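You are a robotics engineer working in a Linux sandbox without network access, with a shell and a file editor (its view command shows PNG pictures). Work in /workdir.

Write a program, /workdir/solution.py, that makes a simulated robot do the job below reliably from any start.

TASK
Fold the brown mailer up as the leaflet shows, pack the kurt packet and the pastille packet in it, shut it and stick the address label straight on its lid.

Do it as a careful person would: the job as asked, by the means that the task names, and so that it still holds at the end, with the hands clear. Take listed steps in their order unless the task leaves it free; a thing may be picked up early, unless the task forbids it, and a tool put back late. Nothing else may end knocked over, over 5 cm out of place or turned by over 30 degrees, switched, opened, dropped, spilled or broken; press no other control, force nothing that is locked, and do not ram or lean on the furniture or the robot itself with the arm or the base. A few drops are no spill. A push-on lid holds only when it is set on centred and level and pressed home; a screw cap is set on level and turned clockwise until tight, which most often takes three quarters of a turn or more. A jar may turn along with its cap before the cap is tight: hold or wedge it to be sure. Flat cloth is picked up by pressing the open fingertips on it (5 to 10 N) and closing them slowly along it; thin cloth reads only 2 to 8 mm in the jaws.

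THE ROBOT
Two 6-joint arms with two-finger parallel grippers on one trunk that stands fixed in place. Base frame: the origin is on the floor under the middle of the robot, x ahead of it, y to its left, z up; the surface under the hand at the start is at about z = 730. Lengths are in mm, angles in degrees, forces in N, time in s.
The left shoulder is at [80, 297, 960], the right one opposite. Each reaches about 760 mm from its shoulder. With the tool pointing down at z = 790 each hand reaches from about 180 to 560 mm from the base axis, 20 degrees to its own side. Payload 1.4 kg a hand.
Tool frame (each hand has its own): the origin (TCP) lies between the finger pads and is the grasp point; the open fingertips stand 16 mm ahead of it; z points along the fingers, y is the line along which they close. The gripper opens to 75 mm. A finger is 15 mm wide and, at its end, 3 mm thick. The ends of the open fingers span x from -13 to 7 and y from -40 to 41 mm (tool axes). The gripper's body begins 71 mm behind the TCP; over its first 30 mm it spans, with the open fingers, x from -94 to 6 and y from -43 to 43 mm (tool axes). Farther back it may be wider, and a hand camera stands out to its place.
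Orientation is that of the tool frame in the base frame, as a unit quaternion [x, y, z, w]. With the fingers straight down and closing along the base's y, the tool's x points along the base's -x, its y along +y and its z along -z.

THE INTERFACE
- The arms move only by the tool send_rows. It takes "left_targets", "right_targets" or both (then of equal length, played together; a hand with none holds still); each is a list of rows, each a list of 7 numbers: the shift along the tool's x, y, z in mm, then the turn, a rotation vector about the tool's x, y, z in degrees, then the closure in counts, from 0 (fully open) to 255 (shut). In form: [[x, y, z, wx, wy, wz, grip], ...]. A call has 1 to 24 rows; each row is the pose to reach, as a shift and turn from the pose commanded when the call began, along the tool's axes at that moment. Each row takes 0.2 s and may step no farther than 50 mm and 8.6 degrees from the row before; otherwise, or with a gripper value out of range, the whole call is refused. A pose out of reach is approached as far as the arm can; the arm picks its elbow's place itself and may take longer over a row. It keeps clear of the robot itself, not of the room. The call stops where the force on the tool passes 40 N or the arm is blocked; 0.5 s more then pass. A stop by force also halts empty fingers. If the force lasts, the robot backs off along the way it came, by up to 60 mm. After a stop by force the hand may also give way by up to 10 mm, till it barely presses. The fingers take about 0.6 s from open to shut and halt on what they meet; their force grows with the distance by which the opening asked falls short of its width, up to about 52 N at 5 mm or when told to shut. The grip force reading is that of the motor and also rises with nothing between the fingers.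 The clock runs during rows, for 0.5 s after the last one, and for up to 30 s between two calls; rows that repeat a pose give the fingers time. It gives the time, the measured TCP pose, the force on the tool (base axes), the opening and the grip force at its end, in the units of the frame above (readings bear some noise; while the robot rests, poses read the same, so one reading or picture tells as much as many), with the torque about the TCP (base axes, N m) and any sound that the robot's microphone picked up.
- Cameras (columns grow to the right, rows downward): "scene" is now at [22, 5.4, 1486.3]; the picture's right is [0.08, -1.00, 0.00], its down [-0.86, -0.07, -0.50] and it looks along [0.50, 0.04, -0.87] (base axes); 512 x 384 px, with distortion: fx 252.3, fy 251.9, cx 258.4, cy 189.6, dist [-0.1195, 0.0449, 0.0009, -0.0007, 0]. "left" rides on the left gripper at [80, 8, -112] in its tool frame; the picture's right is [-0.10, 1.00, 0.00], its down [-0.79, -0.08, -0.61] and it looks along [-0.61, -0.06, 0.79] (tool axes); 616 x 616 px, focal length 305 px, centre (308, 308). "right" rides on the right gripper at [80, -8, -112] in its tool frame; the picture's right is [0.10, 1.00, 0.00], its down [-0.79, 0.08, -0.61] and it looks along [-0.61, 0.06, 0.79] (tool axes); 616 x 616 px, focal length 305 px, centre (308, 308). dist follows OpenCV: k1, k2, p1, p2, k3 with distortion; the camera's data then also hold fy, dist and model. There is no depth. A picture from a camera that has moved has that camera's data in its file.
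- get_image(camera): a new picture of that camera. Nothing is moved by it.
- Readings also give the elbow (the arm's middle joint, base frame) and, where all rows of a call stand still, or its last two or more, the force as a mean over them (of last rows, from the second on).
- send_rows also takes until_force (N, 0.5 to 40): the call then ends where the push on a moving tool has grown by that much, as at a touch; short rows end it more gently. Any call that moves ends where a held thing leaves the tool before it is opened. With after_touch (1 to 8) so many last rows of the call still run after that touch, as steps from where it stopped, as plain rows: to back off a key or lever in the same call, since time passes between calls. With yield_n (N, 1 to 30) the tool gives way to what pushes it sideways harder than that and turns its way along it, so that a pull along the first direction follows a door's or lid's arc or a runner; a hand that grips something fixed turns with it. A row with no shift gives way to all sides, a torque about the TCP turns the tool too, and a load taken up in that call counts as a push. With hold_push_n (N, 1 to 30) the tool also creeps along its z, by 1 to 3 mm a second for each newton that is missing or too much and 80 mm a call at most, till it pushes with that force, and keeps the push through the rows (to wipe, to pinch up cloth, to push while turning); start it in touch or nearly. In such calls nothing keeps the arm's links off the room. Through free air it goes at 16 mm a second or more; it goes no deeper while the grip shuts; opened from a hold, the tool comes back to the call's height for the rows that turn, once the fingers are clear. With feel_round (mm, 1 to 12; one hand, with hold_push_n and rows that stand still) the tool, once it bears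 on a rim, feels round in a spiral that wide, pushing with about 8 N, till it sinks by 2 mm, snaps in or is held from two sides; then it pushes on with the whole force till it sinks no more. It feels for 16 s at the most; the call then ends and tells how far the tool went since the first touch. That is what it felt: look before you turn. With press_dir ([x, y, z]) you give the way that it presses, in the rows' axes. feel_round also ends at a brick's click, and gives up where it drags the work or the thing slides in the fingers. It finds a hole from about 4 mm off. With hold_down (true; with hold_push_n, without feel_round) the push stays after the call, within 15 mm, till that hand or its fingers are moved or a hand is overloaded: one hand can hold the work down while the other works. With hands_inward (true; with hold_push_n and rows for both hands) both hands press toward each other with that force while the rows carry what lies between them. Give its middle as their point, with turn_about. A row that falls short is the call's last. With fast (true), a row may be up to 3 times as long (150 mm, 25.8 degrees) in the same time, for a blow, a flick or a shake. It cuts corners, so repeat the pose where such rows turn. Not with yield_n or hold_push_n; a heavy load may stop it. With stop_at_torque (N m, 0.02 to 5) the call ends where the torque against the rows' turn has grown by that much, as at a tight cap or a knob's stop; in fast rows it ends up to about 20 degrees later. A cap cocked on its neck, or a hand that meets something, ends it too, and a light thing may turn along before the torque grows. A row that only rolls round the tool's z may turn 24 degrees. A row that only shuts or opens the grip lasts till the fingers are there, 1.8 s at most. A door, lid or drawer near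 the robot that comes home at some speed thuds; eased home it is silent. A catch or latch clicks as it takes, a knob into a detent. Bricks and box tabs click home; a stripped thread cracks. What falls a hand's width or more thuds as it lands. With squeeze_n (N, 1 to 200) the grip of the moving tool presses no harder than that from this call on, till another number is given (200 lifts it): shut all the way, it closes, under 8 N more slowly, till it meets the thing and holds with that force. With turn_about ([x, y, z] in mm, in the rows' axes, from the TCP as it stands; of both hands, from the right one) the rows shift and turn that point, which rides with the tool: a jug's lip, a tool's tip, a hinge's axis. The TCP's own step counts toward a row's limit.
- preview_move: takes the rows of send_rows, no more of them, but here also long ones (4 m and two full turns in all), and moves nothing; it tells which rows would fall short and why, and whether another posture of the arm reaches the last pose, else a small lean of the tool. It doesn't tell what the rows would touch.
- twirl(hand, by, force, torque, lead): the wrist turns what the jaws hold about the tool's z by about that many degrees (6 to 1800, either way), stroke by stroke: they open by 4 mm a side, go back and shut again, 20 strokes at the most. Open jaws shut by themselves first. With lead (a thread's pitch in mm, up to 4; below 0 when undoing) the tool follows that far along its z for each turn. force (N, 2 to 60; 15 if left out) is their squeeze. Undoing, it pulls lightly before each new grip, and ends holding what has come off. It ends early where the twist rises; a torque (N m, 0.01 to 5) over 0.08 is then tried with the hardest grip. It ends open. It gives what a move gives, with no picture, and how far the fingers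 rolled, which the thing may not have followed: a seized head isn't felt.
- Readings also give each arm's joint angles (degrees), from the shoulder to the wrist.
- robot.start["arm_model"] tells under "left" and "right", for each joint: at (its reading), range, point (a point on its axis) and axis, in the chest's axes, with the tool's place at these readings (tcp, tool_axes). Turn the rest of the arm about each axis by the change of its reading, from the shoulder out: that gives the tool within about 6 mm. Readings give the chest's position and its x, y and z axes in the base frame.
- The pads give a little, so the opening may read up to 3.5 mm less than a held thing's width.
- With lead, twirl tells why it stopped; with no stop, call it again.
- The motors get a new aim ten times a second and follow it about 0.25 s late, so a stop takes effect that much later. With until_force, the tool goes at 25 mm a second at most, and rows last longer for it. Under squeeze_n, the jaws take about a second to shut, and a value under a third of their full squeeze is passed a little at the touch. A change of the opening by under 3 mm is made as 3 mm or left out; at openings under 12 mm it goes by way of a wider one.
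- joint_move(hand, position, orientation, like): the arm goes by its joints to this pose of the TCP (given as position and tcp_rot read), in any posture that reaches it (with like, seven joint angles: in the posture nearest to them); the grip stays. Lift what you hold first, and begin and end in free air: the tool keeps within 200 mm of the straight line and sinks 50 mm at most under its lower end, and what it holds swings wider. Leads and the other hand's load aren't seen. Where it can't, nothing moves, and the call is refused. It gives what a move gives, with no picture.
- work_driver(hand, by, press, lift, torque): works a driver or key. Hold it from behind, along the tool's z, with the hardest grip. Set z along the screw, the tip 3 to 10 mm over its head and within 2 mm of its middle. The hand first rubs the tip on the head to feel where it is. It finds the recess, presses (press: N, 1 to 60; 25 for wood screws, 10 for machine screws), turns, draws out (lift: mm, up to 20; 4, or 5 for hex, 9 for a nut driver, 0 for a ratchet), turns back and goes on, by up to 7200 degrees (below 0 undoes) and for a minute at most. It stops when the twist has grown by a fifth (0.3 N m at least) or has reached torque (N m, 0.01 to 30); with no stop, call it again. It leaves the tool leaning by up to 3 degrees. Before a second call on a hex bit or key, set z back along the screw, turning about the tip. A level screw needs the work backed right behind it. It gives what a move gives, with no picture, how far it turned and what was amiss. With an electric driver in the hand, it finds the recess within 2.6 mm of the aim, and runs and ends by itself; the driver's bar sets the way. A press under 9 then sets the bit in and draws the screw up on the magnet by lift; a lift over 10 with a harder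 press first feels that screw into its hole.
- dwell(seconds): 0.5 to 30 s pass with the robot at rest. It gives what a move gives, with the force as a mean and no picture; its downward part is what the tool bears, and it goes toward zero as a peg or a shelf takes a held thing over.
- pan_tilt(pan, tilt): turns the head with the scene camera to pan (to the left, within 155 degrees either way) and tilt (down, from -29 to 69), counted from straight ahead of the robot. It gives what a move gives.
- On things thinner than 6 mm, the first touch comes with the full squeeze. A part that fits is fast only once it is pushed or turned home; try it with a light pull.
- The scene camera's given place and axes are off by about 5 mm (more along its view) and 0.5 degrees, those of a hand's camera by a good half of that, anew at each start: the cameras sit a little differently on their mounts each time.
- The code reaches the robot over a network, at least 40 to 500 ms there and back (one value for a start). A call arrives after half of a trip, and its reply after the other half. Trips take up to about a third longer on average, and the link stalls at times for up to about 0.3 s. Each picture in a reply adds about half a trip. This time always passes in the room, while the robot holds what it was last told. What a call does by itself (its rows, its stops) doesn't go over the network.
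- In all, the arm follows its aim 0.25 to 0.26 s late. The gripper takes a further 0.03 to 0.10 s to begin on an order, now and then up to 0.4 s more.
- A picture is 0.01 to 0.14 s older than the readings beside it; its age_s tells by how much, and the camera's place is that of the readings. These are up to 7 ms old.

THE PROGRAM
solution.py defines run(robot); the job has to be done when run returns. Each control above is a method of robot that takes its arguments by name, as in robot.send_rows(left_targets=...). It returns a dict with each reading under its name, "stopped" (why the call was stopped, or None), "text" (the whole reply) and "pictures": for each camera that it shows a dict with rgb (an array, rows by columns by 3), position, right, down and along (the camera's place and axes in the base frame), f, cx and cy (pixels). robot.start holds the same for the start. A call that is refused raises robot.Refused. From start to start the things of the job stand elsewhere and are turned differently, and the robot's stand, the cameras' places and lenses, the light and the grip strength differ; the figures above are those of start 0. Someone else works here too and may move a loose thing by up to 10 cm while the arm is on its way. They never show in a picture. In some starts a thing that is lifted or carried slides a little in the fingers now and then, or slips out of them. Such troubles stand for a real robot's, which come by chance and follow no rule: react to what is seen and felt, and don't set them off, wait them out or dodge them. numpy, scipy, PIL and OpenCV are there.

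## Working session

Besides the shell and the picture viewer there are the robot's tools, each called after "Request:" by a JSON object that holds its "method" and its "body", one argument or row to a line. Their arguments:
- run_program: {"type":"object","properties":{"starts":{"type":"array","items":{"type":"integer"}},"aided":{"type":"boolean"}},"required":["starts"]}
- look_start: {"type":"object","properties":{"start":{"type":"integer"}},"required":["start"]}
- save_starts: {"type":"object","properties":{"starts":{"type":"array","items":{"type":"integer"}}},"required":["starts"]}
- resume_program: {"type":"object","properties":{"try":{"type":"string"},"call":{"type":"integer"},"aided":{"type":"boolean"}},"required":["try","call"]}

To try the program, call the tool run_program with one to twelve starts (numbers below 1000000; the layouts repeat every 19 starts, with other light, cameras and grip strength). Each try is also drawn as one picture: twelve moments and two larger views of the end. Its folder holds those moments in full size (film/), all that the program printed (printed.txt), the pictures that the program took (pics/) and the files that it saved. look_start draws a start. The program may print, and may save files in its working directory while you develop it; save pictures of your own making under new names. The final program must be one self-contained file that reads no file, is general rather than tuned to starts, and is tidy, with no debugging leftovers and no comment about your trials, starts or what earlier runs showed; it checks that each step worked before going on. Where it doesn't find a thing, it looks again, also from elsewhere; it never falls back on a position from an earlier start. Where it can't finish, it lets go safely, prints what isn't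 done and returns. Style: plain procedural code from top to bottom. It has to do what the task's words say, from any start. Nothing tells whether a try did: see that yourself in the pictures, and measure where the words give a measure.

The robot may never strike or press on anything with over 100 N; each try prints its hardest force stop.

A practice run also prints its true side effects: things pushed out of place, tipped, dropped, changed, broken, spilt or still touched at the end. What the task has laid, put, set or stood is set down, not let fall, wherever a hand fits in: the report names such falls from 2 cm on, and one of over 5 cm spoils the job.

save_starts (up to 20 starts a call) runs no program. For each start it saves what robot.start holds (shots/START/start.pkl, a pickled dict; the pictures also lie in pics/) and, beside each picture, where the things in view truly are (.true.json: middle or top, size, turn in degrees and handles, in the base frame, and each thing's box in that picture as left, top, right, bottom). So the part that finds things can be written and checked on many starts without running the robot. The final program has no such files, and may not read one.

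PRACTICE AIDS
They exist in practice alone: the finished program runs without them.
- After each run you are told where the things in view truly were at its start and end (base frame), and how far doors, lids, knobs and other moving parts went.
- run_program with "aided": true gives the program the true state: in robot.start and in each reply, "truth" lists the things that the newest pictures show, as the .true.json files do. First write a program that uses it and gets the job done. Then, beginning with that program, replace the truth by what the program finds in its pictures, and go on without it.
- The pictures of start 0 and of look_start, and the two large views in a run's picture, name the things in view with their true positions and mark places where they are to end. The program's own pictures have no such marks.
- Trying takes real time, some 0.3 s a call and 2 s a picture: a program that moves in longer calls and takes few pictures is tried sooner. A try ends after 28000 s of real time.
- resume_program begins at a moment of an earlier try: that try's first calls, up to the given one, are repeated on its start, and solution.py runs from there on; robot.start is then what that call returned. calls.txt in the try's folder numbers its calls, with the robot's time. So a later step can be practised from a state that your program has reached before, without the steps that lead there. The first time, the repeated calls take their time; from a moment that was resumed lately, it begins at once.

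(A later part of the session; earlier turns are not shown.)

```bash
cd /workdir; cat src/f_drag.py; cat src/e_things.py
```

```text
# ---------------------------------------------------------------- making room and bringing the blank into place

def look(*guesses, holding=False, **spread):
    """Brings the mailer's state up to date. Each guess holds angles that may have come about; spread widens its place."""
    loose = [name for name in ('front', 'back') if 4 < S.box[name] < 80]
    spread = {'x': 6, 'y': 6, 'yaw': 3, **dict.fromkeys(loose, 4), **{name: 6 for guess in guesses for name in guess}, **spread}
    guesses = [{**S.box, **guess} for guess in guesses or [{}]]
    move({h: stay(h, hold=1) for h in SIDE})
    views = [take_view(name) for name in ('scene', 'left', 'right')]
    S.box, share = fit_mailer(views, guesses, spread);seen(views, spread, share)
    if share < 0.35 and holding:
        raise Stopped('the mailer is not where the hand holds it')
    if share < 0.55 and not holding:
        recover()
        views = [overview()]
        found = [box for box in (find_mailer(views[0], guess) for guess in guesses) if box]
        if not found:
            raise GiveUp('the mailer is not where or as it should be')
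        S.box, share = fit_mailer(views, found, spread);seen(views, spread, share)


def slanted(out, outward, backward=15.0):
    """A tool that closes along the level direction out and leans that way, and toward the robot, as does its camera."""
    ahead = np.cross(out, UP) * np.sign(out[1])
    return turn(np.cross(UP, out) * outward) @ turn(np.cross(ahead, UP) * backward) @ tool(-UP, np.cross(UP, ahead))


def touching(p, R):
    """Where the middle of the shut fingertips is when their lowest corner rests at the height of p."""
    return p - UP * min(R[2] @ (x, y, 17) for x in (-9, 7) for y in (-3, 3)) + UP * (R[2] @ TIP)


def own_side(h):
    return vec(0, SIDE[h], 0)


def pressing_tool(h, p):
    """A tool for pressing on p that leans to its own side, where it grips best, and as far back as the reach needs."""
    ahead = p[0] - shoulder(h)[0]
    return slanted(own_side(h), np.interp(SIDE[h] * p[1], (200, 330), (40, 20)), np.interp(ahead, (220, 330, 420, 540), (0, 15, 15, 35)))


def drag(tracks, load, over=TABLE + 110):
    """Presses shut fingertips on the first point of each track and draws what is under them along it."""
    fly({h: route(h, P[0] + 22 * UP, pressing_tool(h, P[0]), opening=0, over=over) for h, P in tracks.items()})
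    ways = {}
    for h, P in tracks.items():
        first, last = pressing_tool(h, P[0]), pressing_tool(h, P[-1])
        ways[h] = pin(P[0], first, load)
        P = np.array([touching(p, pressing_tool(h, p)) for p in P])
        ways[h] += [way(p, pressing_tool(h, p), load * (0.4 * (p - before) / max(4, np.linalg.norm(p - before)) - UP), step=50, swing=9)
                    for before, p in zip(P, P[1:])]
        ways[h] += [way(P[-1], last, ways[h][-1].force, hold=1), way(P[-1], last, -load / 3 * UP), way(P[-1], last), way(P[-1] + 15 * UP, last), way(P[-1] + 95 * UP, last, step=45, hold=2)]
    move(ways)


def move(ways, **options):
    if not go(ways, **options):
        raise Stopped('an arm met something')


def check_grip(h, thickness):
    if not thickness * 0.75 - 1.6 < width(h) < thickness + 6:
        raise Stopped('the %s hand missed its grip' % h)


def recover():
    """Lets go of the mailer and takes both hands up into free air."""
    for _ in range(3):
        ways = {}
        for h in SIDE:
            now = stay(h)
            back = now.p - 40 * now.R[:, 2] * (now.p[2] < TABLE + 130)
            ways[h] = [way(now.p, now.R, opening=max(20, S.arm[h].opening, width(h) + 10), hold=2), way(back, now.R, step=20),
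                       way(back + max(0, TABLE + 130 - back[2]) * UP, now.R, step=25)]
        if go(ways, squeeze_n=200):
            break
    for h in list(S.unsure):
        anchor(h)


def eased(length, step):
    """Shares of a way, row by row, that begin and end gently."""
    n = max(2, int(np.ceil(length / step)) + 1)
    return np.interp(np.arange(n + 1), [0, 1, n - 1, n], [0, 0.5, n - 1.5, n - 1]) / (n - 1) if n > 2 else vec(0, 0.5, 1)


def outline(box, extra=()):
    """Points round the mailer in its own axes, with extra ones for the hands."""
    P = placed({**box, 'x': 0, 'y': 0, 'yaw': 0}, EDGE_PANEL[::5], EDGE_POINT[::5])[:, :2]
    return np.vstack([P, *extra])


def laid(P, places):
    """These points of the mailer in the room, for each place (x, y, yaw)."""
    x, y, yaw = np.moveaxis(np.asarray(places, float)[..., None], -2, 0)
    return np.stack([x + P[:, 0] * cos(yaw) - P[:, 1] * sin(yaw), y + P[:, 0] * sin(yaw) + P[:, 1] * cos(yaw)], -1)


def crowding(P, places):
    return (np.maximum(0, 25 - on_map(S.clear, laid(P, places)).min(-1)) / 5) ** 2


def best_place(P, wish, slack):
    """The place nearest to the wish at which these points of the mailer are clear of the feeder and the leaflet."""
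    places = np.array(np.meshgrid(*[np.linspace(-2.5, 2.5, n) * s + w for n, s, w in zip((11, 21, 5), slack, wish)])).reshape(3, -1).T
    places = places[places[:, 0] > S.front + 105]
    return places[(crowding(P, places) + (((places - wish) / (np.array(slack) + 1e-6)) ** 2).sum(1)).argmin()]


def best_path(P, start, goal, share=1.0, held=False):
    """Places from start to goal, bowed out so that the mailer touches nothing; unless it is held, it may turn either way."""
    t, middle, paths, costs = np.linspace(0, share, 25)[:, None], P.mean(0)[None], [], []
    a, b = laid(middle, start), laid(middle, goal)
    short = wrap(goal[2] - start[2])
    for swing in (short, short - 360 * np.sign(short))[:1 if held else 2]:
        yaw = start[2] + swing * t
        for bow in (np.mgrid[-10:11:10, -20:61:20] if held else np.mgrid[-100:101:20, -100:101:20]).reshape(2, -1).T:
            line = a + (b - a) * t + bow * np.sin(np.pi * t)
            path = np.hstack([line - laid(middle, np.hstack([0 * line, yaw]))[:, 0], yaw])
            paths.append(path)
            costs.append(crowding(P, path).max() + crowding(P, path).mean() + (bow ** 2).sum() / 3000 + abs(swing) / 15
                         + (max(0, S.front + 80 - line[:, 0].min()) / 10) ** 2)
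    return paths[np.argmin(costs)]


def best_stroke(path):
    """Tracks for two fingertips on the blank that take it as far along the path as the arms allow."""
    spots = np.array([(x, y) for x in range(-180, 181, 20) for y in range(-80, 261, 20)
                      if abs(x) < 50 or abs(y) < 30 or (abs(x) < 110 and abs(y) < 90)], float)
    for n in range(len(path), 2, -1):
        P = laid(spots, path[:n])
        length = np.linalg.norm(np.diff(P, axis=0), axis=2).sum(0)
        spare = {h: np.minimum.reduce([590 - r, r - 260, 2 * (P[..., 0] - max(S.front + 20, 250)), 0 * r + 4 * (190 - length)]).min(0)
                 for h in SIDE for r in [np.linalg.norm(P - shoulder(h)[:2], axis=2)]}
        apart = P[::3, :, None] - P[::3, None]
        span = np.linalg.norm(apart[0], axis=2)
        score = np.minimum.reduce([np.minimum(spare['left'][:, None], spare['right']) / 2, span - 200,
                                   np.minimum(apart[..., 1].min(0), P[-1, :, None, 1] - P[-1, :, 1]) - 130])
        for k in np.argsort(-score, axis=None)[:12]:
            if score.flat[k] < 0:
                break
            tracks = {h: np.insert(P[:, i], 2, TABLE + CARD, axis=1) for h, i in zip(SIDE, np.unravel_index(k, score.shape))}
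            if all(room_for_both({h: (T[i], pressing_tool(h, T[i])) for h, T in tracks.items()}) > 0 for i in (0, n // 2, n - 1)):
                t = eased(max(np.linalg.norm(np.diff(T, axis=0), axis=1).sum() for T in tracks.values()), 22) * (n - 1)
                return {h: np.column_stack([np.interp(t, np.arange(n), c) for c in T.T]) for h, T in tracks.items()}, path[round(0.75 * (n - 1))]
    raise GiveUp('the mailer lies out of reach')


def room_for_both(poses):
    bodies = {h: balls(h, joints_for(h, p, R), 0) for h, (p, R) in poses.items()}
    return min(room(h, p, R, others=bodies[OTHER[h]]) for h, (p, R) in poses.items())


def place_of(box):
    return vec(*(box[n] for n in PLACE))


def is_at(goal, leeway=1.0):
    miss = place_of(S.box) - goal
    return np.hypot(*miss[:2]) < 15 * leeway and abs(wrap(miss[2])) < 5 * leeway


def drag_blank(goal):
    for _ in range(12):
        if is_at(goal):
            return
        beyond = vec(0, 0, np.clip(wrap(goal[2] - S.box['yaw']), -3, 3))
        tracks, reached = best_stroke(best_path(outline(S.box), place_of(S.box), goal + beyond, 1.15))
        try:
            drag(tracks, 6)
        except Stopped:
            recover()
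        S.box.update(zip(PLACE, reached));say('stroke to', reached)
        look(x=20, y=20, yaw=10)
    if not is_at(goal, 2):
        raise GiveUp('the blank would not slide into place')


def plan_places():
    """Where the mailer is to lie for its front and back, and for the rest; and the points that it sweeps on its way."""
    flat = outline(S.box)
    walled = outline({**S.box, 'front': 75, 'back': 75})
    S.first_place = best_place(outline(S.box, [(x, -215) for x in (-10, 50, 110)]), (410, -15, -4), (20, 50, 6))
    hand = np.array([(250, -140), (250, -80), (300, -80), (325, -30), (330, 10), (325, 50)])
    S.place_for = {'right': best_place(np.vstack([walled, hand]), (430, 50, -90), (8, 60, 0)),
                   'left': best_place(np.minimum(np.vstack([walled, hand]), (200, 400)), (430, -35, -90), (8, 50, 0))}
    paths = [(flat, best_path(flat, place_of(S.box), S.first_place)), (walled, best_path(walled, S.first_place, S.place_for['right'], held=True))]
    hands = [laid(np.array([(-30, 350), (30, 350)]), S.first_place), laid(np.array([(-275, -30), (-275, 30)]), S.place_for['left'])]
    return np.vstack([laid(P, path).reshape(-1, 2) for P, path in paths] + hands)


def parking_spot(name, swept, must=False):
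    """The nearest free spot to the left to which the packet can be pushed in a straight line, and how bad that spot is."""
    start, other = S.things[name].top[:2], S.things[PACKETS[1 - PACKETS.index(name)]].top[:2]
    spots = np.vstack([start, np.mgrid[220:560:10, 200:560:10].reshape(2, -1).T])
    lines = start + np.linspace(0.15, 1, 12)[:, None, None] * (spots - start)
    blank = laid(outline(S.box), place_of(S.box))
    reach, length = (np.linalg.norm(spots - p, axis=1) for p in (shoulder('left')[:2], start))
    on = (spots - start) / (length[:, None] + 1e-6)
    behind = start - 77 * on
    lacks = [80 - cKDTree(swept).query(spots)[0], 65 - on_map(S.bare, spots), 125 - np.linalg.norm(spots - other, axis=1),
             (reach - 490) * (length > 0), (95 - np.linalg.norm(lines - other, axis=2).min(0)) / 2,
             (55 - cKDTree(blank).query(lines)[0].min(0)) / 2, 50 - on_map(S.clear, lines).min(0),
             np.minimum(350 - spots[:, 0], 530 - spots[:, 1]) * (length > 0), (270 - reach) * (length > 0),
             np.minimum(205 + 45 * on[:, 0].clip(0) - behind[:, 0], 470 - behind[:, 1]) * (length > 0), (45 - length) * must]
    cost = np.sum(np.maximum(0, lacks) ** 2, 0) / 10 + length / 10 + 25 * (length > 0)
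    return spots[cost.argmin()], cost.min()


def seek(name, h):
    """Looks for a thing with a hand's camera where it was last seen, else with the head, turned ever farther toward it."""
    for attempt in range(4):
        last = S.things.get(name)
        aim = vec(430, 330 * SIDE[h], TABLE) if last is None else last.top
        hover(h, aim + (15 * attempt, -10 * attempt * SIDE[h], 0), 140 + 30 * attempt)
        found = find_thing(take_view(h), name, near=None if last is None else last.top)
        if found:
            S.things[name] = found;say('  found',name,found.top,found.yaw,'%.2f'%found.score,[truth().get(name.replace('label','address label'),{}).get(k) for k in('centre','yaw')])
            return found
        fly({h: rest(h)})
        if attempt:
            heard(S.robot.pan_tilt(pan=(attempt - 1) * 15 * SIDE[h], tilt=58))
        S.things[name] = find_thing(take_view('scene'), name) or last;say('  not seen',name,S.things[name])
    raise GiveUp('the %s was not found' % name)


def hover(h, p, height):
    """Brings a hand's camera to see p a little short of the fingertips."""
    away = (p - shoulder(h))[:2]
    heading, reach = np.degrees(np.arctan2(away[1], away[0])), np.linalg.norm(away)

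    def placing(angle, distance):
        return np.r_[shoulder(h)[:2] + distance * vec(cos(heading), sin(heading)), p[2] + height - 40], lean(heading + 180, angle)

    def cost(choice):
        tip, R = placing(*choice)
        _, down, ahead = apply(inverse(pose(tip - R @ TIP, R) @ S.mount[h]), p)
        q = joints_for(h, tip, R)
        spare = min(4 * (joint_margin(q) - 3), gap_to_stand(h, balls(h, q, 75)) - 25)
        return abs(np.degrees(np.arctan2(down, ahead)) + 24) + abs(choice[0]) / 4 + ahead / 30 + max(0, -spare)

    tip, R = placing(*min(((angle, distance) for angle in range(-30, 31, 5) for distance in reach + np.arange(-200, 101, 20)), key=cost))
    fly({h: route(h, tip, R, opening=75, over=TABLE + 110) + [way(tip, R, hold=1)]})


def park_packets(swept):
    """Slides the packets out of the mailer's way and into good reach."""
    for _ in range(6):
        spots = {name: parking_spot(name, swept) for name in PACKETS}
        moves = [name for name in PACKETS if np.linalg.norm(spots[name][0] - S.things[name].top[:2]) > 20]
        if not moves:
            return
        name = min(moves, key=lambda name: spots[name][1])
        seek(name, 'left')
        shove(name, parking_spot(name, swept)[0])


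def shove(name, spot):
    """Pushes a packet to this spot with the tips of the half-open fingers."""
    packet = S.things[name]
    if np.linalg.norm(spot - packet.top[:2]) < 10:
        return
    on = unit(np.r_[spot - packet.top[:2], 0]);say('park', name, packet.top, spot)
    start = np.r_[packet.top[:2], TABLE + 6] - (abs(on @ rz(packet.yaw)) @ (28, 53, 0) + 24) * on
    end = np.r_[spot, TABLE + 6] - 38 * on

    def pusher(p, side, angle):
        R = turn(unit(np.cross(p - shoulder('left'), UP)) * angle) @ tool(-UP, side * np.cross(on, UP))
        return touching(p, R) + 23 * abs(R[2, 1]) * UP, R

    def cost(p, side, angle):
        tip, R = pusher(p, side, angle)
        return abs(angle) + sum(3 * max(0, 12 - room('left', tip + z * UP, R, 44)) + 3 * max(0, 18 - margin_of('left', way(tip + z * UP, R))) for z in (0, 70))

    def best_angle(p, side):
        return min(range(-20, 61, 5), key=lambda angle: cost(p, side, angle))

    side = min((1, -1), key=lambda side: sum(cost(p, side, best_angle(p, side)) for p in (start, end)))
    angles = [best_angle(p, side) for p in (start, end)]
    track = [pusher(start + (end - start) * t, side, np.interp(t, (0, 1), angles)) for t in eased(np.linalg.norm(end - start), 18)]
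    (p, R), (last, turned) = track[0], track[-1]
    try:
        fly({'left': route('left', p + 45 * UP, R, opening=44, over=TABLE + 110)})
        move({'left': [way(p + 15 * UP, R), way(p, R, step=8)] + [way(*pose_there, step=45) for pose_there in track[1:] + track[-1:]]
              + [way(last - 15 * on, turned), way(last - 15 * on + 60 * UP, turned)]})
    except Stopped:
        recover()
    packet.top = np.r_[spot, packet.top[2]]
    seek(name, 'left')


def get_ready():
    calibrate_on_blank(far_poses)
    S.things = {name: find_thing(S.overview, name) for name in LOOKS}
    for name in LOOKS:
        if S.things[name] is None:
            seek(name, 'left' if name in PACKETS else 'right')
    survey(S.overview)
    swept = plan_places();say('places', S.first_place, S.place_for)
    park_packets(swept)
    drag_blank(S.first_place)
    calibrate_on_blank(working_poses);set_gauge()
    drag_blank(S.first_place)


# ---------------------------------------------------------------- the other things on the table

# Seen from above, each is made of bands (from y, to y, half the width); those of its print add up to its darkness.
LOOKS = {
    'kurt packet': SimpleNamespace(height=21, width=55, reach=60, least=0.83, tint=(-9, 0.0), blue=0.05, paper=-0.45, top=[(-48, 48, 25.5)], print=(
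        (33, 41, 26, 0.25), (2, 23, 22, 0.8), (-12, -5, 20, 0.4), (-25, -18, 8.5, 0.4), (-41, -33, 26, 0.25))),
    'pastille packet': SimpleNamespace(height=18, width=48, reach=60, least=0.81, tint=(0.7, 9), blue=-9, paper=-1.5, top=[(-49, 49, 21)], print=(
        (39.5, 46, 23, 0.3), (13, 23.5, 18, 0.7), (-3, 8, 19, 0.7), (-16, -9.5, 17, 0.45), (-28, -21, 8.5, 0.45),
        (-46, -39.5, 23, 0.3))),
    'label': SimpleNamespace(height=75, reach=102, least=0.88, tint=(-9, 0.3), blue=-9, paper=-0.45, top=[(-14, 83, 55), (-47, 0, 35)], print=(
        (-18, 95, 65, 1.6), (-18, 50, 38, -1.6), (-40, -20, 26, 0.6), (33, 43, 28, 0.3)))}
PACKETS = ('kurt packet', 'pastille packet')
CELL = 4.0
MAP_X, MAP_Y = np.arange(100, 950, CELL), np.arange(-720, 720, CELL)


def table_colour(view):
    """The bare table's redness and brightness in this picture."""
    xs, ys = np.arange(300, 620, 10.0), np.arange(-480, 540, 10.0)
    red, light = (from_above(view, image, TABLE, xs, ys) for image in (view.red, view.light))
    if np.isfinite(red).sum() < 50:
        red, light = view.red, view.light
    bare = np.nanpercentile(red, 25, method='nearest')
    return bare, np.median(light[abs(red - bare) < 0.15])


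def summed(image, weight):
    return cv2.filter2D(image, -1, weight.astype(np.float32), borderType=cv2.BORDER_REPLICATE)


def mean(image, weight):
    return summed(image, weight / weight.sum())


def match_print(view, name, z, xs, ys, yaws):
    """For each spot of a map of the level z, how well the thing's print fits there at best, and at which turn."""
    looks, cell = LOOKS[name], xs[1] - xs[0]
    red, light = (from_above(view, image - bare, z, xs, ys).astype(np.float32) for image, bare in zip((view.red, view.light), table_colour(view)))
    unseen = np.isnan(light).astype(np.float32)
    red, light = np.nan_to_num(red), cv2.GaussianBlur(np.nan_to_num(light), (0, 0), 2 / cell)
    half, scores = int(looks.reach / cell), []
    for yaw in yaws:
        x, y = np.tensordot(rz(-yaw)[:2, :2], np.mgrid[-half:half + 1, -half:half + 1] * cell, 1)

        def band(y0, y1, x1):
            return np.prod(np.clip(np.array([x1 - abs(x), y - y0, y1 - y]) / cell + 0.5, 0, 1), 0).astype(np.float32)

        ink = cv2.GaussianBlur(sum(dark * band(*edges) for *edges, dark in looks.print), (0, 0), 2.5 / cell)
        top = (sum(band(*edges) for edges in looks.top) > 0.5).astype(np.float32)
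        basis = np.linalg.qr(np.column_stack([(k * top).ravel() for k in (1, x, y, ink)]))[0].T.reshape(4, *top.shape)
        basis[3] *= -np.sign((basis[3] * ink).sum())
        *shading, printed = (summed(light, k) for k in basis)
        score = printed / np.sqrt(np.maximum(summed(light ** 2, top) - np.sum(np.square(shading), 0), 0.05 ** 2 * top.sum()))
        tint, paper = mean(red, np.maximum(ink, 0) ** 3), np.maximum(basis[3], 0)
        scores.append(score * (tint > looks.tint[0]) * (tint < looks.tint[1]) * (mean(red, paper) - tint > looks.blue)
                      * (mean(light, paper) > looks.paper) * (mean(unseen, top) < 0.08))
    return np.max(scores, 0), np.array(yaws)[np.argmax(scores, 0)]


def find_thing(view, name, floor=TABLE, near=None):
    """The middle of the thing's top and its turn; None if it isn't seen."""
    z, reach = floor + LOOKS[name].height, LOOKS[name].reach
    low, high = (vec(200, -680), vec(770, 680)) if near is None else (near[:2] - 130, near[:2] + 130)
    xs, ys = (np.arange(a - reach, b + reach, 3.0) for a, b in zip(low, high))
    scores, yaws = match_print(view, name, z, xs, ys, np.arange(-180, 180, 9.0))
    scores[(xs < 195) | (xs > 770)] = 0
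    found = []
    for _ in range(6):
        i, j = np.unravel_index(scores.argmax(), scores.shape)
        if scores[i, j] < 0.45:
            break
        scores[np.hypot(xs[:, None] - xs[i], ys - ys[j]) < 14] = 0
        us, vs = (np.arange(-reach - 8, reach + 8.5) + v for v in (xs[i], ys[j]))
        close, turns = (m[reach:-reach, reach:-reach] for m in match_print(view, name, z, us, vs, yaws[i, j] + np.arange(-7, 7.1)))
        i, j = np.unravel_index(close.argmax(), close.shape)
        found.append(SimpleNamespace(top=vec(us[i + reach], vs[j + reach], z), yaw=turns[i, j], score=close[i, j]))
    S.found = found
    return max((thing for thing in found if thing.score > LOOKS[name].least), key=lambda thing: thing.score, default=None)


def survey(view):
    """Maps how far each spot is from the feeder and the leaflet, and from anything that isn't bare table."""
    bare_red, bare_light = table_colour(view)
    red, light = (from_above(view, image, TABLE, MAP_X, MAP_Y) for image in (view.red - bare_red, view.light - bare_light))
    X, Y = np.meshgrid(MAP_X, MAP_Y, indexing='ij')
    loose = from_above(view, silhouette(view, camera_pose(view), S.box).astype(float), TABLE, MAP_X, MAP_Y) > 0
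    loose = cv2.dilate(loose.astype(np.uint8), np.ones((7, 7), np.uint8)) > 0
    for name in PACKETS:
        loose |= np.hypot(X - S.things[name].top[0] - 5, Y - S.things[name].top[1] - 3) < 85

    def solid(mask, cells):
        return cv2.morphologyEx((mask & ~loose).astype(np.uint8), cv2.MORPH_OPEN, np.ones((cells, cells), np.uint8))

    not_table = solid(~((abs(red) < 0.25) & (light > -1.4)), 4)
    S.front = np.percentile([MAP_X[np.flatnonzero(column[MAP_X < 330]).max(initial=0)]
                             for column in not_table.T[abs(MAP_Y - 130) < 330]], 70)
    drawings = solid((red > 0.2) & (X > 570) & (Y > -150) & (Y < 520), 3)
    blocked = cv2.dilate(drawings, np.ones((45, 36), np.uint8), anchor=(26, 29))  # the leaflet round its drawings
    label = S.things['label']
    x, y = np.tensordot(rz(-label.yaw)[:2, :2], [X - label.top[0], Y - label.top[1]], 1)
    blocked |= (abs(x) < 61) & (abs(y - 30) < 61) | (abs(x) < 40) & (abs(y) < 52)
    S.clear, S.bare = (cv2.distanceTransform(1 - mask, cv2.DIST_L2, 5) * CELL for mask in (blocked, blocked | not_table))


def on_map(distances, P):
    return map_coordinates(distances, [(P[..., 0] - MAP_X[0]) / CELL, (P[..., 1] - MAP_Y[0]) / CELL], order=1, mode='nearest')
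```

```bash
cd /workdir; cat src/g_fold.py
```

```text
# ---------------------------------------------------------------- creasing

def pin(p, R, load=10):
    """Holds the mailer down with shut fingertips."""
    p = touching(p, R)
    return [way(p + z * UP, R) for z in (10, 4, 0)] + [way(p, R, -press * UP) for press in (2, (2 * load + 6) / 5, (4 * load + 2) / 5, load, load)]


def unpin(h, rise=15):
    at_rest = stay(h, force=(0, 0, 0))
    return [stay(h, force=S.arm[h].force / 2), at_rest, way(at_rest.p + 12 * UP, at_rest.R), way(at_rest.p + rise * UP, at_rest.R, step=45)]


def outward(name):
    return along(*PANELS[name].out)


def finger(R, out, opening):
    """The inner corner of the end of the finger on that side."""
    return vec(4.5, np.sign(R[:, 1] @ out) * opening / 2, 16)


def swung(name, edge, angle, reach=1.0, under=0.0):
    """A point of a panel, a share of the way from its crease to the given edge, with the panel at this angle."""
    panel, edge = PANELS[name], vec(*edge, CARD / 2)
    p = edge - panel.out * ((edge - panel.crease) @ panel.out) * (1 - reach) - under * UP
    return on_panel(name, p, **{name: angle})


def pry_tuck(x, press):
    """Raises the tuck's edge by friction, far enough for it to stay off the table; False if the finger lost the edge."""
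    out, held, holding = outward('tuck'), at(0, 20, CARD), slanted(outward('front'), 35, 12)
    R, start = slanted(out, 12), at(x, 308, 0.5)
    fly({'left': route('left', start + 7 * out + 22 * UP, R, opening=45, point=finger(R, out, 45), over=TABLE + 100),
         'right': route('right', held + 24 * UP, holding, opening=0, over=TABLE + 100)})
    against = pin(held, holding, 12)
    move({'left': [way(start + 7 * out + z * UP, R) for z in (10, 4, 0)] + [way(start + 7 * out, R, -3 * UP, hold=2)], 'right': against})
    floor = np.clip(where('left')[2] - start[2], -5, 5) * UP
    acting = [way(start + floor + gap * out, R, -press * UP - push * out)
              for gap, push in ((4, 2), (2, 3.5), (0, 4.5), (0, 5.5), (0, 6.3), (0, 7), (0, 7.5), (0, 8), (0, 8), (0, 8))]

    def edge(lid):
        return on_panel('tuck', (x, 308, 1), back=min(lid, 9), lid=lid, tuck=min(lid / 4, 4)) + floor

    for a in (0, 0, 0.15, 0.3, 0.6, 1, 1.4, 2, 2.7, 3.5, 4.5, 5.5, 6.5, 7.7, 9, 11, 13, 15, 17, 19, 21, 23, 24, 24):
        radial = unit(edge(a) - on_panel('lid', (x, 127, 1), back=min(a, 9)))
        acting.append(way(edge(a), R, -8 * radial + min(1.3, a / 6) * np.cross(along(1, 0, 0), radial)))
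    move({'left': acting, 'right': [way(against[-1].p, holding, -12 * UP + max(0, -w.force @ out - 2.5) * out) for w in acting]})
    overrun = (edge(24) - where('left')) @ radial;say('  overrun',overrun.round())
    move({'left': [way(edge(18), R, -4 * radial), way(edge(12), R, -1 * radial), way(edge(7) + 8 * out, R), way(edge(6) + 30 * out, R)],
          'right': [way(against[-1].p, holding, -12 * UP + push * out) for push in (1, 0)]})
    return overrun < 20


def break_back():
    """Gets a finger under the raised tuck and lifts it till the back wall's crease gives."""
    out = outward('tuck')
    R = slanted(out, 45, 10)
    edge = on_panel('tuck', (0, 308, 0), back=1, lid=6, tuck=1) if S.box['lid'] < 3 else on_panel('tuck', (0, 308, 0))
    below = edge - min(20, 0.5 * (edge[2] - TABLE)) * UP
    ways = [way(below + 27 * out + 28 * UP, R, opening=75, point=finger(R, out, 75), swing=8), way(below + 17 * out + 7 * UP, R),
            way(below + 10 * out, R, hold=1), way(below - 5 * out, R, step=8), way(below - 25 * out + 8 * UP, R, 0.5 * UP, step=10)]
    for a in (9, 14, 20, 27, 34, 41, 48, 48, 48, 36, 24, 14):
        ways.append(way(on_panel('tuck', (0, 280, 0), back=max(a, S.box['back']), lid=8, tuck=0), R, 1.2 * UP))
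    move({'left': ways + [way(ways[-1].p + 50 * out, R), way(ways[-1].p + 50 * out + 30 * UP, R, opening=0, point=TIP)]})


def tuck_height():
    return on_panel('tuck', (0, 308, 0))[2] - TABLE


def lift_lid_end(least):
    """Creases the blank's back so far that the tuck stands this high off the table."""
    out = outward('tuck')
    for x, press in ((0, 1.8), (-25, 2.6), (25, 1.3), (0, 2.2), (-25, 3.2), (25, 1.8), (0, 2.6), (0, 1.5)):
        try:
            if tuck_height() > 13:
                R, held, holding = slanted(out, 45, 10), at(0, 20, CARD), slanted(-out, 35, 12)
                fly({'left': route('left', at(0, 365, 90), R, opening=75, over=TABLE + 130),
                     'right': route('right', held + 24 * UP, holding, opening=0, over=TABLE + 100)})
                move({'right': pin(held, holding, 12)})
                break_back()
            elif pry_tuck(x, press):
                break_back()
            move({'right': unpin('right', 60)})
        except Stopped:
            recover()
        look({'back': 12, 'lid': 6}, {'back': 1, 'lid': 3}, x=10, y=10)
        if tuck_height() > least:
            return
        if not is_at(S.first_place, 2) and tuck_height() < 35:
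            drag_blank(S.first_place)
    raise GiveUp('the lid could not be lifted off the table')


def beside(h, name, edge, backward):
    """The route that lays an open finger next to a flat panel's edge."""
    out = outward(name)
    R, p = slanted(out, 45, backward), swung(name, edge, 0) + 14 * out + (5.5 + backward / 6) * UP
    return route(h, p + 20 * UP, R, opening=75, point=finger(R, out, 75), over=TABLE + 100) + [way(p + 6 * UP, R), way(p, R)]


def slip_under(h, name, far=34):
    now, out = stay(h), outward(name)
    move({h: [way(now.p - 18 * out + UP, now.R, step=9), way(now.p - far * out + 5 * UP, now.R, step=9, hold=1)]})


def felt_angle(h, name):
    """The angle round a panel's crease at which the fingertip stands."""
    panel = PANELS[name]
    p = apply(inverse(frames(S.box)[panel.parent]), where(h)) - panel.crease
    return np.degrees(np.arctan2(p[2], p @ panel.out))


def raise_front():
    """Tips the blank by pressing its lid down, gets a finger under the front wall and bends it over."""
    out, edge, holding = outward('front'), (30, -126.3), slanted(outward('back'), 35, 12)
    fly({'left': route('left', on_panel('lid', (0, 215, 30)), holding, opening=0, over=TABLE + 130), 'right': beside('right', 'front', edge, 10)})
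    move({'left': [way(at(0, 215, 25), holding, step=15)] + pin(at(0, 215, CARD), holding, 4)})
    slip_under('right', 'front')
    move({'left': unpin('left', 25) + [way(at(0, 205, 90), holding, step=20), way(at(30, 8, 60), holding, step=45), way(at(30, 8, 25), holding)]
          + pin(at(30, 8, CARD), holding, 14)})
    R = stay('right').R

    def at_angle(a, push):
        return way(swung('front', edge, a, 0.82, 1.5), R, frames({**S.box, 'front': a})['front'][:3, 2] * push)

    ways = [way(stay('right').p, R, 1.75 * (UP - out), opening=w, point=finger(R, out, w)) for w in (59, 42, 26)]
    ways += [at_angle(a, push) for a, push in ((22, 4.2), (30, 5.6), (40, 7), (50, 7))]
    for push in (7, 9, 11):
        move({'right': ways + [at_angle(55, push)] * 2})
        ways = [];say('  felt',felt_angle('right', 'front').round())
        if felt_angle('right', 'front') > 58:
            break
    ways = [at_angle(a, np.interp(a, (90, 135), (4.5, 7))) for a in (70, 81, 92, 103, 114, 125, 136, 136, 136)]
    ways += [at_angle(a, push) for a, push in ((120, 2.8), (104, 0.7), (88, 0), (72, 0), (58, 0))]
    move({'right': ways + [way(ways[-1].p + 30 * (out + UP), R), way(ways[-1].p + 30 * out + 70 * UP, R)]})
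    move({'left': unpin('left', 90)})


def stand_lid_up():
    """Pinches the tuck and swings lid and back wall up together, keeping them taut."""
    out, start = outward('back'), dict(S.box)
    held, holding = at(0, 10, CARD), slanted(-out, 22, 12)

    def on_tuck(back, y=274.0, push=0.0, pull=0.0, **more):
        left = np.interp(back, (start['back'], 60), (1, 0))
        bends = {'back': back, 'lid': start['lid'] * left - 4 * (1 - left), 'tuck': start['tuck'] * left}
        T = frames({**S.box, **bends})['tuck']
        R = slanted(out, min(66, 90 - sum(bends.values())), np.interp(S.box['y'], (-10, 90), (20, 42)))
        return way(apply(T, (-5, y, CARD / 2)), R, push * T[:3, 2] + pull * T[:3, 1], swing=8.3, step=45, **more)

    first = on_tuck(start['back'], 335)
    fly({'left': route('left', first.p, first.R, opening=60, over=TABLE + 150),
         'right': route('right', held + 24 * UP, holding, opening=0, over=TABLE + 100)})
    ways = [on_tuck(start['back'], 305), on_tuck(start['back'], hold=1), on_tuck(start['back'], opening=0, hold=3)]
    move({'left': ways, 'right': pin(held, holding, 14)})
    check_grip('left', CARD)
    ways = [on_tuck(a, push=1.8, pull=np.interp(a, (45, 70), (3.5, 0))) for a in np.r_[start['back'] + 2, np.arange(start['back'] + 6, 98, 7), 98]]
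    ways += [on_tuck(a) for a in (90, 78, 66, 56)]
    move({'left': ways + [on_tuck(52, opening=60, hold=2), on_tuck(52, 310), on_tuck(52, 345)]})
    move({'right': unpin('right', 60)})


def raise_back():
    """Bends the back wall far over with shut fingertips, so that it stays well up."""
    out, start = outward('back'), S.box['back']
    backward = np.interp(S.box['y'], (-10, 90), (20, 36))
    R, held, holding = slanted(out, 63, backward), at(0, -18, CARD), slanted(-out, 18, 12)

    def behind(back, push=0.0):
        T = frames({**S.box, 'back': back})['back']
        return way(apply(T, (0, 114, -4)), slanted(out, np.interp(back, (55, 90), (63, 52)), backward), push * T[:3, 2], step=45)

    fly({'left': [way(at(0, 320, 170), stay('left').R, opening=0, step=45), way(at(0, 300, 70), R, step=45, swing=14), way(at(0, 220, 30), R, step=45)],
         'right': route('right', held + 24 * UP, holding, opening=0)})
    ways = [way(at(0, y, z), R) for y, z in ((200, 24), (180, 20), (165, 18), (150, 16), (140, 16), (130, 16), (121, 17), (113, 18))]
    ways += [behind(a, np.interp(a, (start, 110, 126), (1, 4.2, 7.5))) for a in np.r_[np.linspace(start + 4, 126, 9), 126, 126]]
    ways += [behind(a, push) for a, push in ((112, 3), (95, 1), (75, 0), (55, 0))]
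    against = pin(held, holding, 14)
    against += [way(against[-1].p, holding, against[-1].force + max(0, -w.force @ out - 3) * out) for w in ways[8:]]
    move({'left': ways + [way(at(0, 170, 60), R), way(at(0, 290, 150), R, step=45)], 'right': against})
    move({'right': unpin('right', 90)})


def ready(h):
    """The route to a place beside the mailer from which the hand's camera sees it."""
    return route(h, at(200 * ACROSS[h], -30, 150), slanted(outward(h + ' outer'), 20, 5), over=TABLE + 130)


def front_grip(h, place=None, angle=85, x=35):
    """Where a hand pinches the upright front wall with the mailer at this place."""
    box = {**S.box, **dict(zip(PLACE, place_of(S.box) if place is None else place)), 'front': angle}
    return apply(frames(box)['front'], (x * ACROSS[h], -104, CARD / 2)), rz(box['yaw']) @ rx(85 - angle) @ rz(90 - 90 * SIDE[h]) @ ry(-23) @ DOWN


def take_front(h, others, **grip):
    p, R = front_grip(h, **grip)
    start = p + 10 * outward('front')
    fly({h: route(h, start + 45 * UP, R, opening=60, over=TABLE + 135), **others})
    move({h: [way(start + 15 * UP, R), way(start, R, hold=1), way(p, R, opening=0, hold=3)]})
    check_grip(h, CARD)


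def leave_front(h, p, spring=6):
    R, aside = stay(h).R, p + spring * outward('front')
    return [way(p, R), way(aside, R, opening=50, hold=2), way(aside - 60 * R[:, 2], R)]


def slide_to(h, goal):
    """Takes the mailer by its front wall and slides it to another place."""
    take_front(h, {OTHER[h]: ready(OTHER[h])} if abs(wrap(goal[2] - S.box['yaw'])) < 30 else {}, angle=90, x=55)
    path = best_path(outline(S.box), place_of(S.box), goal, held=True)
    length = max(abs(path[-1, 2] - path[0, 2]) / 6, np.linalg.norm(path[-1, :2] - path[0, :2]) / 20)
    places = [[np.interp(t, np.linspace(0, 1, len(path)), c) for c in path.T] for t in eased(length, 1)]
    move({h: [way(*front_grip(h, place, 90, 55), step=45, swing=8.3) for place in places + places[-1:]]})
    S.box.update(zip(PLACE, goal))
    move({h: leave_front(h, stay(h).p, 9)})
    fly({h: ready(h) for h in SIDE})


def bring_to(h, goal):
    """Slides the mailer to this place till a look shows it there."""
    for _ in range(4):
        before = dict(zip(PLACE, place_of(S.box)))
        try:
            slide_to(h, goal)
        except Stopped:
            recover()
        look({**dict(zip(PLACE, goal)), 'front': 69}, before, x=12, y=12, yaw=6)
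        if is_at(goal, 1.3):
            return
    raise GiveUp('the mailer would not slide into place')


def carry_round():
    """Turns the mailer so that its sides point to the two arms."""
    R = front_grip('left')[1]
    fly({'right': rest('right'), 'left': [way(at(0, 290, 150), stay('left').R), way(at(-20, 280, 255), R, step=45, swing=14),
                                          way(at(-35, 170, 255), R, step=60), way(at(-35, -40, 130), R, step=70)]})
    bring_to('left', S.place_for['right'])


def pushing(p, R, way_on):
    """Where the shut fingertips are when their end touches p on its way in this direction."""
    return p + 5.5 * R[:, 0] - way_on * (abs(way_on @ R) @ (8, 3, 0))


def ear_ways(h, wall):
    """Ways for shut fingertips that get behind an ear and bend it far in; its wall gives as it is pushed."""
    name, out, back = '%s %s ear' % (h, wall), outward(h + ' outer'), wall == 'back'
    ways = []
    for a, push in ((-40, 0), (-24, 0), (-8, 0.3), (8, 1.2), *((a, 2.1) for a in range(22, 62, 13)), *((a, 1.7) for a in range(75, 168, 14)),
                    (168, 2.5), (168, 2.5), (146, 0.5), (121, 0), (96, 0), (71, 0)):
        R = slanted(out, np.interp(a, (20, 90), (45, 30)), np.interp(a, (20, 110), (5, 15) if back else (14, 8)))
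        T = frames({**S.box, name: a, wall: S.box[wall] + 8 * push * cos(a)})[name]
        p = apply(T, (ACROSS[h] * np.interp(a, (40, 100), (133, 140)), 93 if back else -93, 0))
        ways.append(way(np.maximum(pushing(p, R, T[:3, 2]), touching(vec(p[0], p[1], TABLE + 7), R) * UP - (999, 999, 0)), R, push * T[:3, 2]))
    return ways


def across(h, x, z, y=-10):
    """A point so far out toward this hand's side, and so high."""
    return at(ACROSS[h] * x, y, z)


def fold_ears(h):
    """Bends in those ears of a side that still stand out while the other hand holds the base down."""
    other, out = OTHER[h], outward(h + ' outer')
    held, holding = across(h, 15, CARD), slanted(-out, 25, 12)
    for k, wall in enumerate(wall for wall in ('front', 'back') if S.box['%s %s ear' % (h, wall)] < 60):
        ways = ear_ways(h, wall)
        routes = {h: route(h, ways[0].p + 45 * out + 25 * UP, ways[0].R, opening=0, over=TABLE + 120)}
        fly(routes if k else {**routes, other: route(other, held + 24 * UP, holding, opening=0, over=TABLE + 120)})
        ways = [way(ways[0].p + 20 * out + 5 * UP, ways[0].R, hold=0 if k else 2)] + ways + [way(ways[-1].p + 60 * UP + 15 * out, ways[-1].R)]
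        move({h: ways} if k else {h: ways, other: pin(held, holding, 14)})
    move({other: unpin(other, 100)})


def raise_side(h):
    """Lifts the mailer by its front wall to get a finger under a side flap, sets it down and bends the flap upright."""
    other, outer, edge, out = OTHER[h], h + ' outer', (ACROSS[h] * 229.3, -10), outward(h + ' outer')
    take_front(other, {h: beside(h, outer, edge, 28)})
    p, R = front_grip(other)
    move({other: way(p + 42 * UP + 8 * outward('back'), R, step=15)})
    slip_under(h, outer, 28)
    under = stay(h)
    ways = [way(under.p, under.R, opening=w, point=finger(under.R, out, w)) for w in (68, 61, 54, 47, 40, 40, 40, 40)]
    for a, push in ((14, 1), (22, 1.7), *((a, 2) for a in range(32, 93, 10)), (98, 2), (98, 2), (85, 1), (70, 0.3), (55, 0), (40, 0), (28, 0)):
        ways.append(way(swung(outer, edge, a, 0.83, 1.5), under.R, push * (cos(a) * UP - sin(a) * out)))
    move({h: ways + [way(ways[-1].p + 50 * out + 15 * UP, under.R), way(ways[-1].p + 60 * out + 80 * UP, under.R)],
          other: [way(p + z * UP, R) for z in (24, 12, 6, 3, 0)] + [way(p, R, -press * UP) for press in (2, 5, 8)]})
    move({other: [way(p, R, -3 * UP)] + leave_front(other, p)})


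def hold_ends(h):
    """Pinches a back ear and bears down on it till the back wall is upright; the fingers then lie on the front ear and keep that wall up too."""
    other, name, start, out = OTHER[h], h + ' back ear', S.box['back'], outward(h + ' outer')
    backward = np.interp(reach_to(h, across(h, 95, 0, 60)), (455, 505), (6, 22))

    def on_ear(back, press=0.0, above=0.0, **more):
        share = np.interp(back, (start, 90), (0, 1))
        p = on_panel(name, (ACROSS[h] * 146, 97, CARD / 2), **{'back': back, name: 88})
        to_crease = unit(np.cross(out, np.cross(at(0, 64, 0) - p, out)))
        return way(p + above * UP, slanted(out, -2, backward + (58 - backward) * share), press * (0.8 * (1 - share) * (to_crease + UP) - UP), **more)

    first = on_ear(start, above=50)
    take_front(other, {h: route(h, first.p, first.R, opening=36, over=TABLE + 120)}, angle=90, x=50)
    move({h: [on_ear(start, above=15), on_ear(start, hold=1), on_ear(start, opening=0, hold=4)], other: stay(other, force=-3 * UP)}, squeeze_n=10)
    check_grip(h, CARD)
    move({h: [on_ear(start, 4)] + [on_ear(a, 8) for a in np.linspace(start, 92, 8)] + [on_ear(92, 10, hold=2)]})
    move({h: stay(h, hold=1), other: stay(other)}, squeeze_n=200)
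    move({other: leave_front(other, stay(other).p, 0)})
    S.box.update({'front': 88, 'back': 88, name: 90})


def roll_over(h, ease):
    """Pushes a side flap upright and over the ears with one finger, backs its wall with the other and pinches it shut."""
    other, outer, top, inner, out = OTHER[h], h + ' outer', h + ' top', h + ' inner', outward(h + ' outer')

    def straddle(wall, bend, inward, down, clear=0.0):
        first = min(0.75 * bend, 90)
        T = frames({**S.box, outer: wall, top: first, inner: bend - first})
        outside = apply(T[outer], (ACROSS[h] * 147, 28, -np.interp(bend, (60, 100), (9, 0))))
        inside = apply(T[inner], (ACROSS[h] * np.interp(bend, (50, 110), (197, 210)), 28, -clear))
        span = inside - outside
        outward_lean = np.clip(np.degrees(np.arctan2(span[2], -span @ out)), 0, np.interp(wall, (30, 58), (40, 56)))
        R = slanted(out, outward_lean, np.interp(bend, (100, 160), (30, 48)))
        closing = R[:, 1] * np.sign(-R[:, 1] @ out)
        opening = span @ closing if bend > 40 else np.interp(wall, (50, 88), (30, 56))
        return way(inside - closing * opening / 2, R, -inward * out - down * UP, opening=min(75, opening), point=TIP, swing=8.3)

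    bent = S.box[top] + S.box[inner]
    if bent < 60:
        steps = [(30, 0, 0, 0, 8), (44, 0, 0.1, -0.1), (58, 0, 0.6, -0.4), (72, 2, 1.2, -0.4), (84, 4, 1.8, -0.2), (91, 8, 3, 0.3),
                 (92, 20, 4.4, 1.6), (92, 32, 5, 3), (92, 44, 4.6, 4.1), (92, 56, 3.7, 4.6), (92, 68, 2.8, 4.4), *[(91, 80, 2, 4.2)] * 4, (91, 92, 1.7, 4)]
    else:
        steps = [(wall, min(bent, 104), push, 0, 14) for wall, push in ((35, 0), (50, 0.5), (62, 1.5), (74, 2.3), (84, 2.8), (91, 3), (91, 3))]
    steps += [(90, 104, 1.4, 4.5), (90, 116, 1.2, 5.8), (90, 126, 1, 7), (90, 134, 1, 7.5), (90, 142, 1, 7.5), (90, 150, 1, 7), (90, 162, 1.2, 5), (90, 174, 1.5, 3)]
    ways = [straddle(*step) for step in steps]
    fly({h: route(h, ways[0].p + 45 * out + 25 * UP, ways[0].R, opening=ways[0].opening, over=TABLE + 150)})
    ways += [way(ways[-1].p, ways[-1].R, -3 * UP, opening=0, hold=2)]
    held = stay(other)
    easing = np.interp(np.arange(-len(ways), 0), (-15, -12), (0, 1)) * ease
    others = [way(held.p + 6 * e * UP, held.R, held.force * (1 - e) - 0.8 * (w.force @ out) * out) for e, w in zip(easing, ways)]
    for a, b in zip(SPLIT, SPLIT[1:]):
        move({h: ways[a:b], other: others[a:b]});fine(h,'roll')
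    check_grip(h, 9)
    S.box.update({outer: 90, top: 85, inner: 93})


def drop_tabs(h):
    """Keeps a light pinch on the rolled wall and presses on its ridge with the palm till the tabs click."""
    def pressing(press, backward=51, **more):
        return way(across(h, 95, 67, -35), slanted(outward(h + ' outer'), -1, backward), -press * UP, point=PALM, **more)

    hardest = 20
    for squeeze in (4, 7, 3, 5):
        move({h: stay(h, hold=1)}, squeeze_n=squeeze);fine(h,'eased')
        move({h: [pressing(press) for press in (4, 9, 13, 17, hardest)] + [pressing(hardest, backward) for backward in (53, 55, 55)]});fine(h,'pressed%d'%hardest);say(S.clicks,S.last[h+'_ft_force'])
        if S.clicks >= 2:
            S.locked.add(h)
            break
        hardest += np.clip(33 - np.linalg.norm(S.last[h + '_ft_force']), 0, 4)
        move({h: [pressing(10, 55), pressing(3, 53), pressing(3, hold=1)]}, squeeze_n=200);fine(h,'again')
    last = stay(h)
    move({h: [way(last.p, last.R, -10 * UP), way(last.p, last.R, -3 * UP, opening=24, hold=1)] + [way(last.p + z * UP, last.R) for z in (10, 75)]}, squeeze_n=200);fine(h,'let go')


def take_side(h):
    """Pinches a rolled side wall."""
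    R, p = slanted(outward(h + ' outer'), 0, 22), across(h, 95, 40)
    fly({h: route(h, p - 65 * R[:, 2], R, opening=40)})
    move({h: [way(p, R, step=20, hold=1), way(p, R, opening=0, hold=3)]})
    check_grip(h, 9)


def slide_by_side(goal, press):
    """Slides the mailer, pinched by its left wall, to this place and bears down on it there."""
    start, R, ways = place_of(S.box), stay('left').R, []
    for t in eased(max(np.linalg.norm((goal - start)[:2]) / 20, abs(goal[2] - start[2]) / 5), 1):
        S.box.update(zip(PLACE, start + t * (goal - start)))
        ways.append(way(across('left', 95, 40), rz(t * (goal[2] - start[2])) @ R))
    move({'left': ways + [way(ways[-1].p, ways[-1].R, -share * press * UP) for share in (0, 0.4, 1)]})


def lock_side(h):
    S.clicks = 0
    roll_over(h, h == 'left')
    drop_tabs(h)


def lock_left_side():
    hold_ends('right');S.only='^[FB]|^[oit]L';brief('held')
    lock_side('left')
    held = stay('right')
    move({'right': [way(held.p, held.R, opening=30, hold=2)] + [way(held.p - 50 * held.R[:, 2] + z * UP, held.R) for z in (25, 90)]})
    fly({h: ready(h) for h in SIDE})
    S.box.update(front=87, back=89)


def lock_right_side():
    """Takes the mailer by its rolled side to where the other side has room, and from there to its place for packing."""
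    take_side('left')
    slide_by_side(S.place_for['right'], 10)
    look(x=8, y=8, yaw=4, holding=True)
    lock_side('right')
    fly({'right': route('right', vec(410, -170, TABLE + 160), slanted(own_side('right'), 20, 5), over=TABLE + 130)})
    slide_by_side(vec(463, 40, -90), 0)
    held = stay('left')
    move({'left': [way(held.p, held.R, opening=36, hold=2), way(held.p - 75 * held.R[:, 2], held.R)]})
    fly({h: ready(h) for h in SIDE})
```

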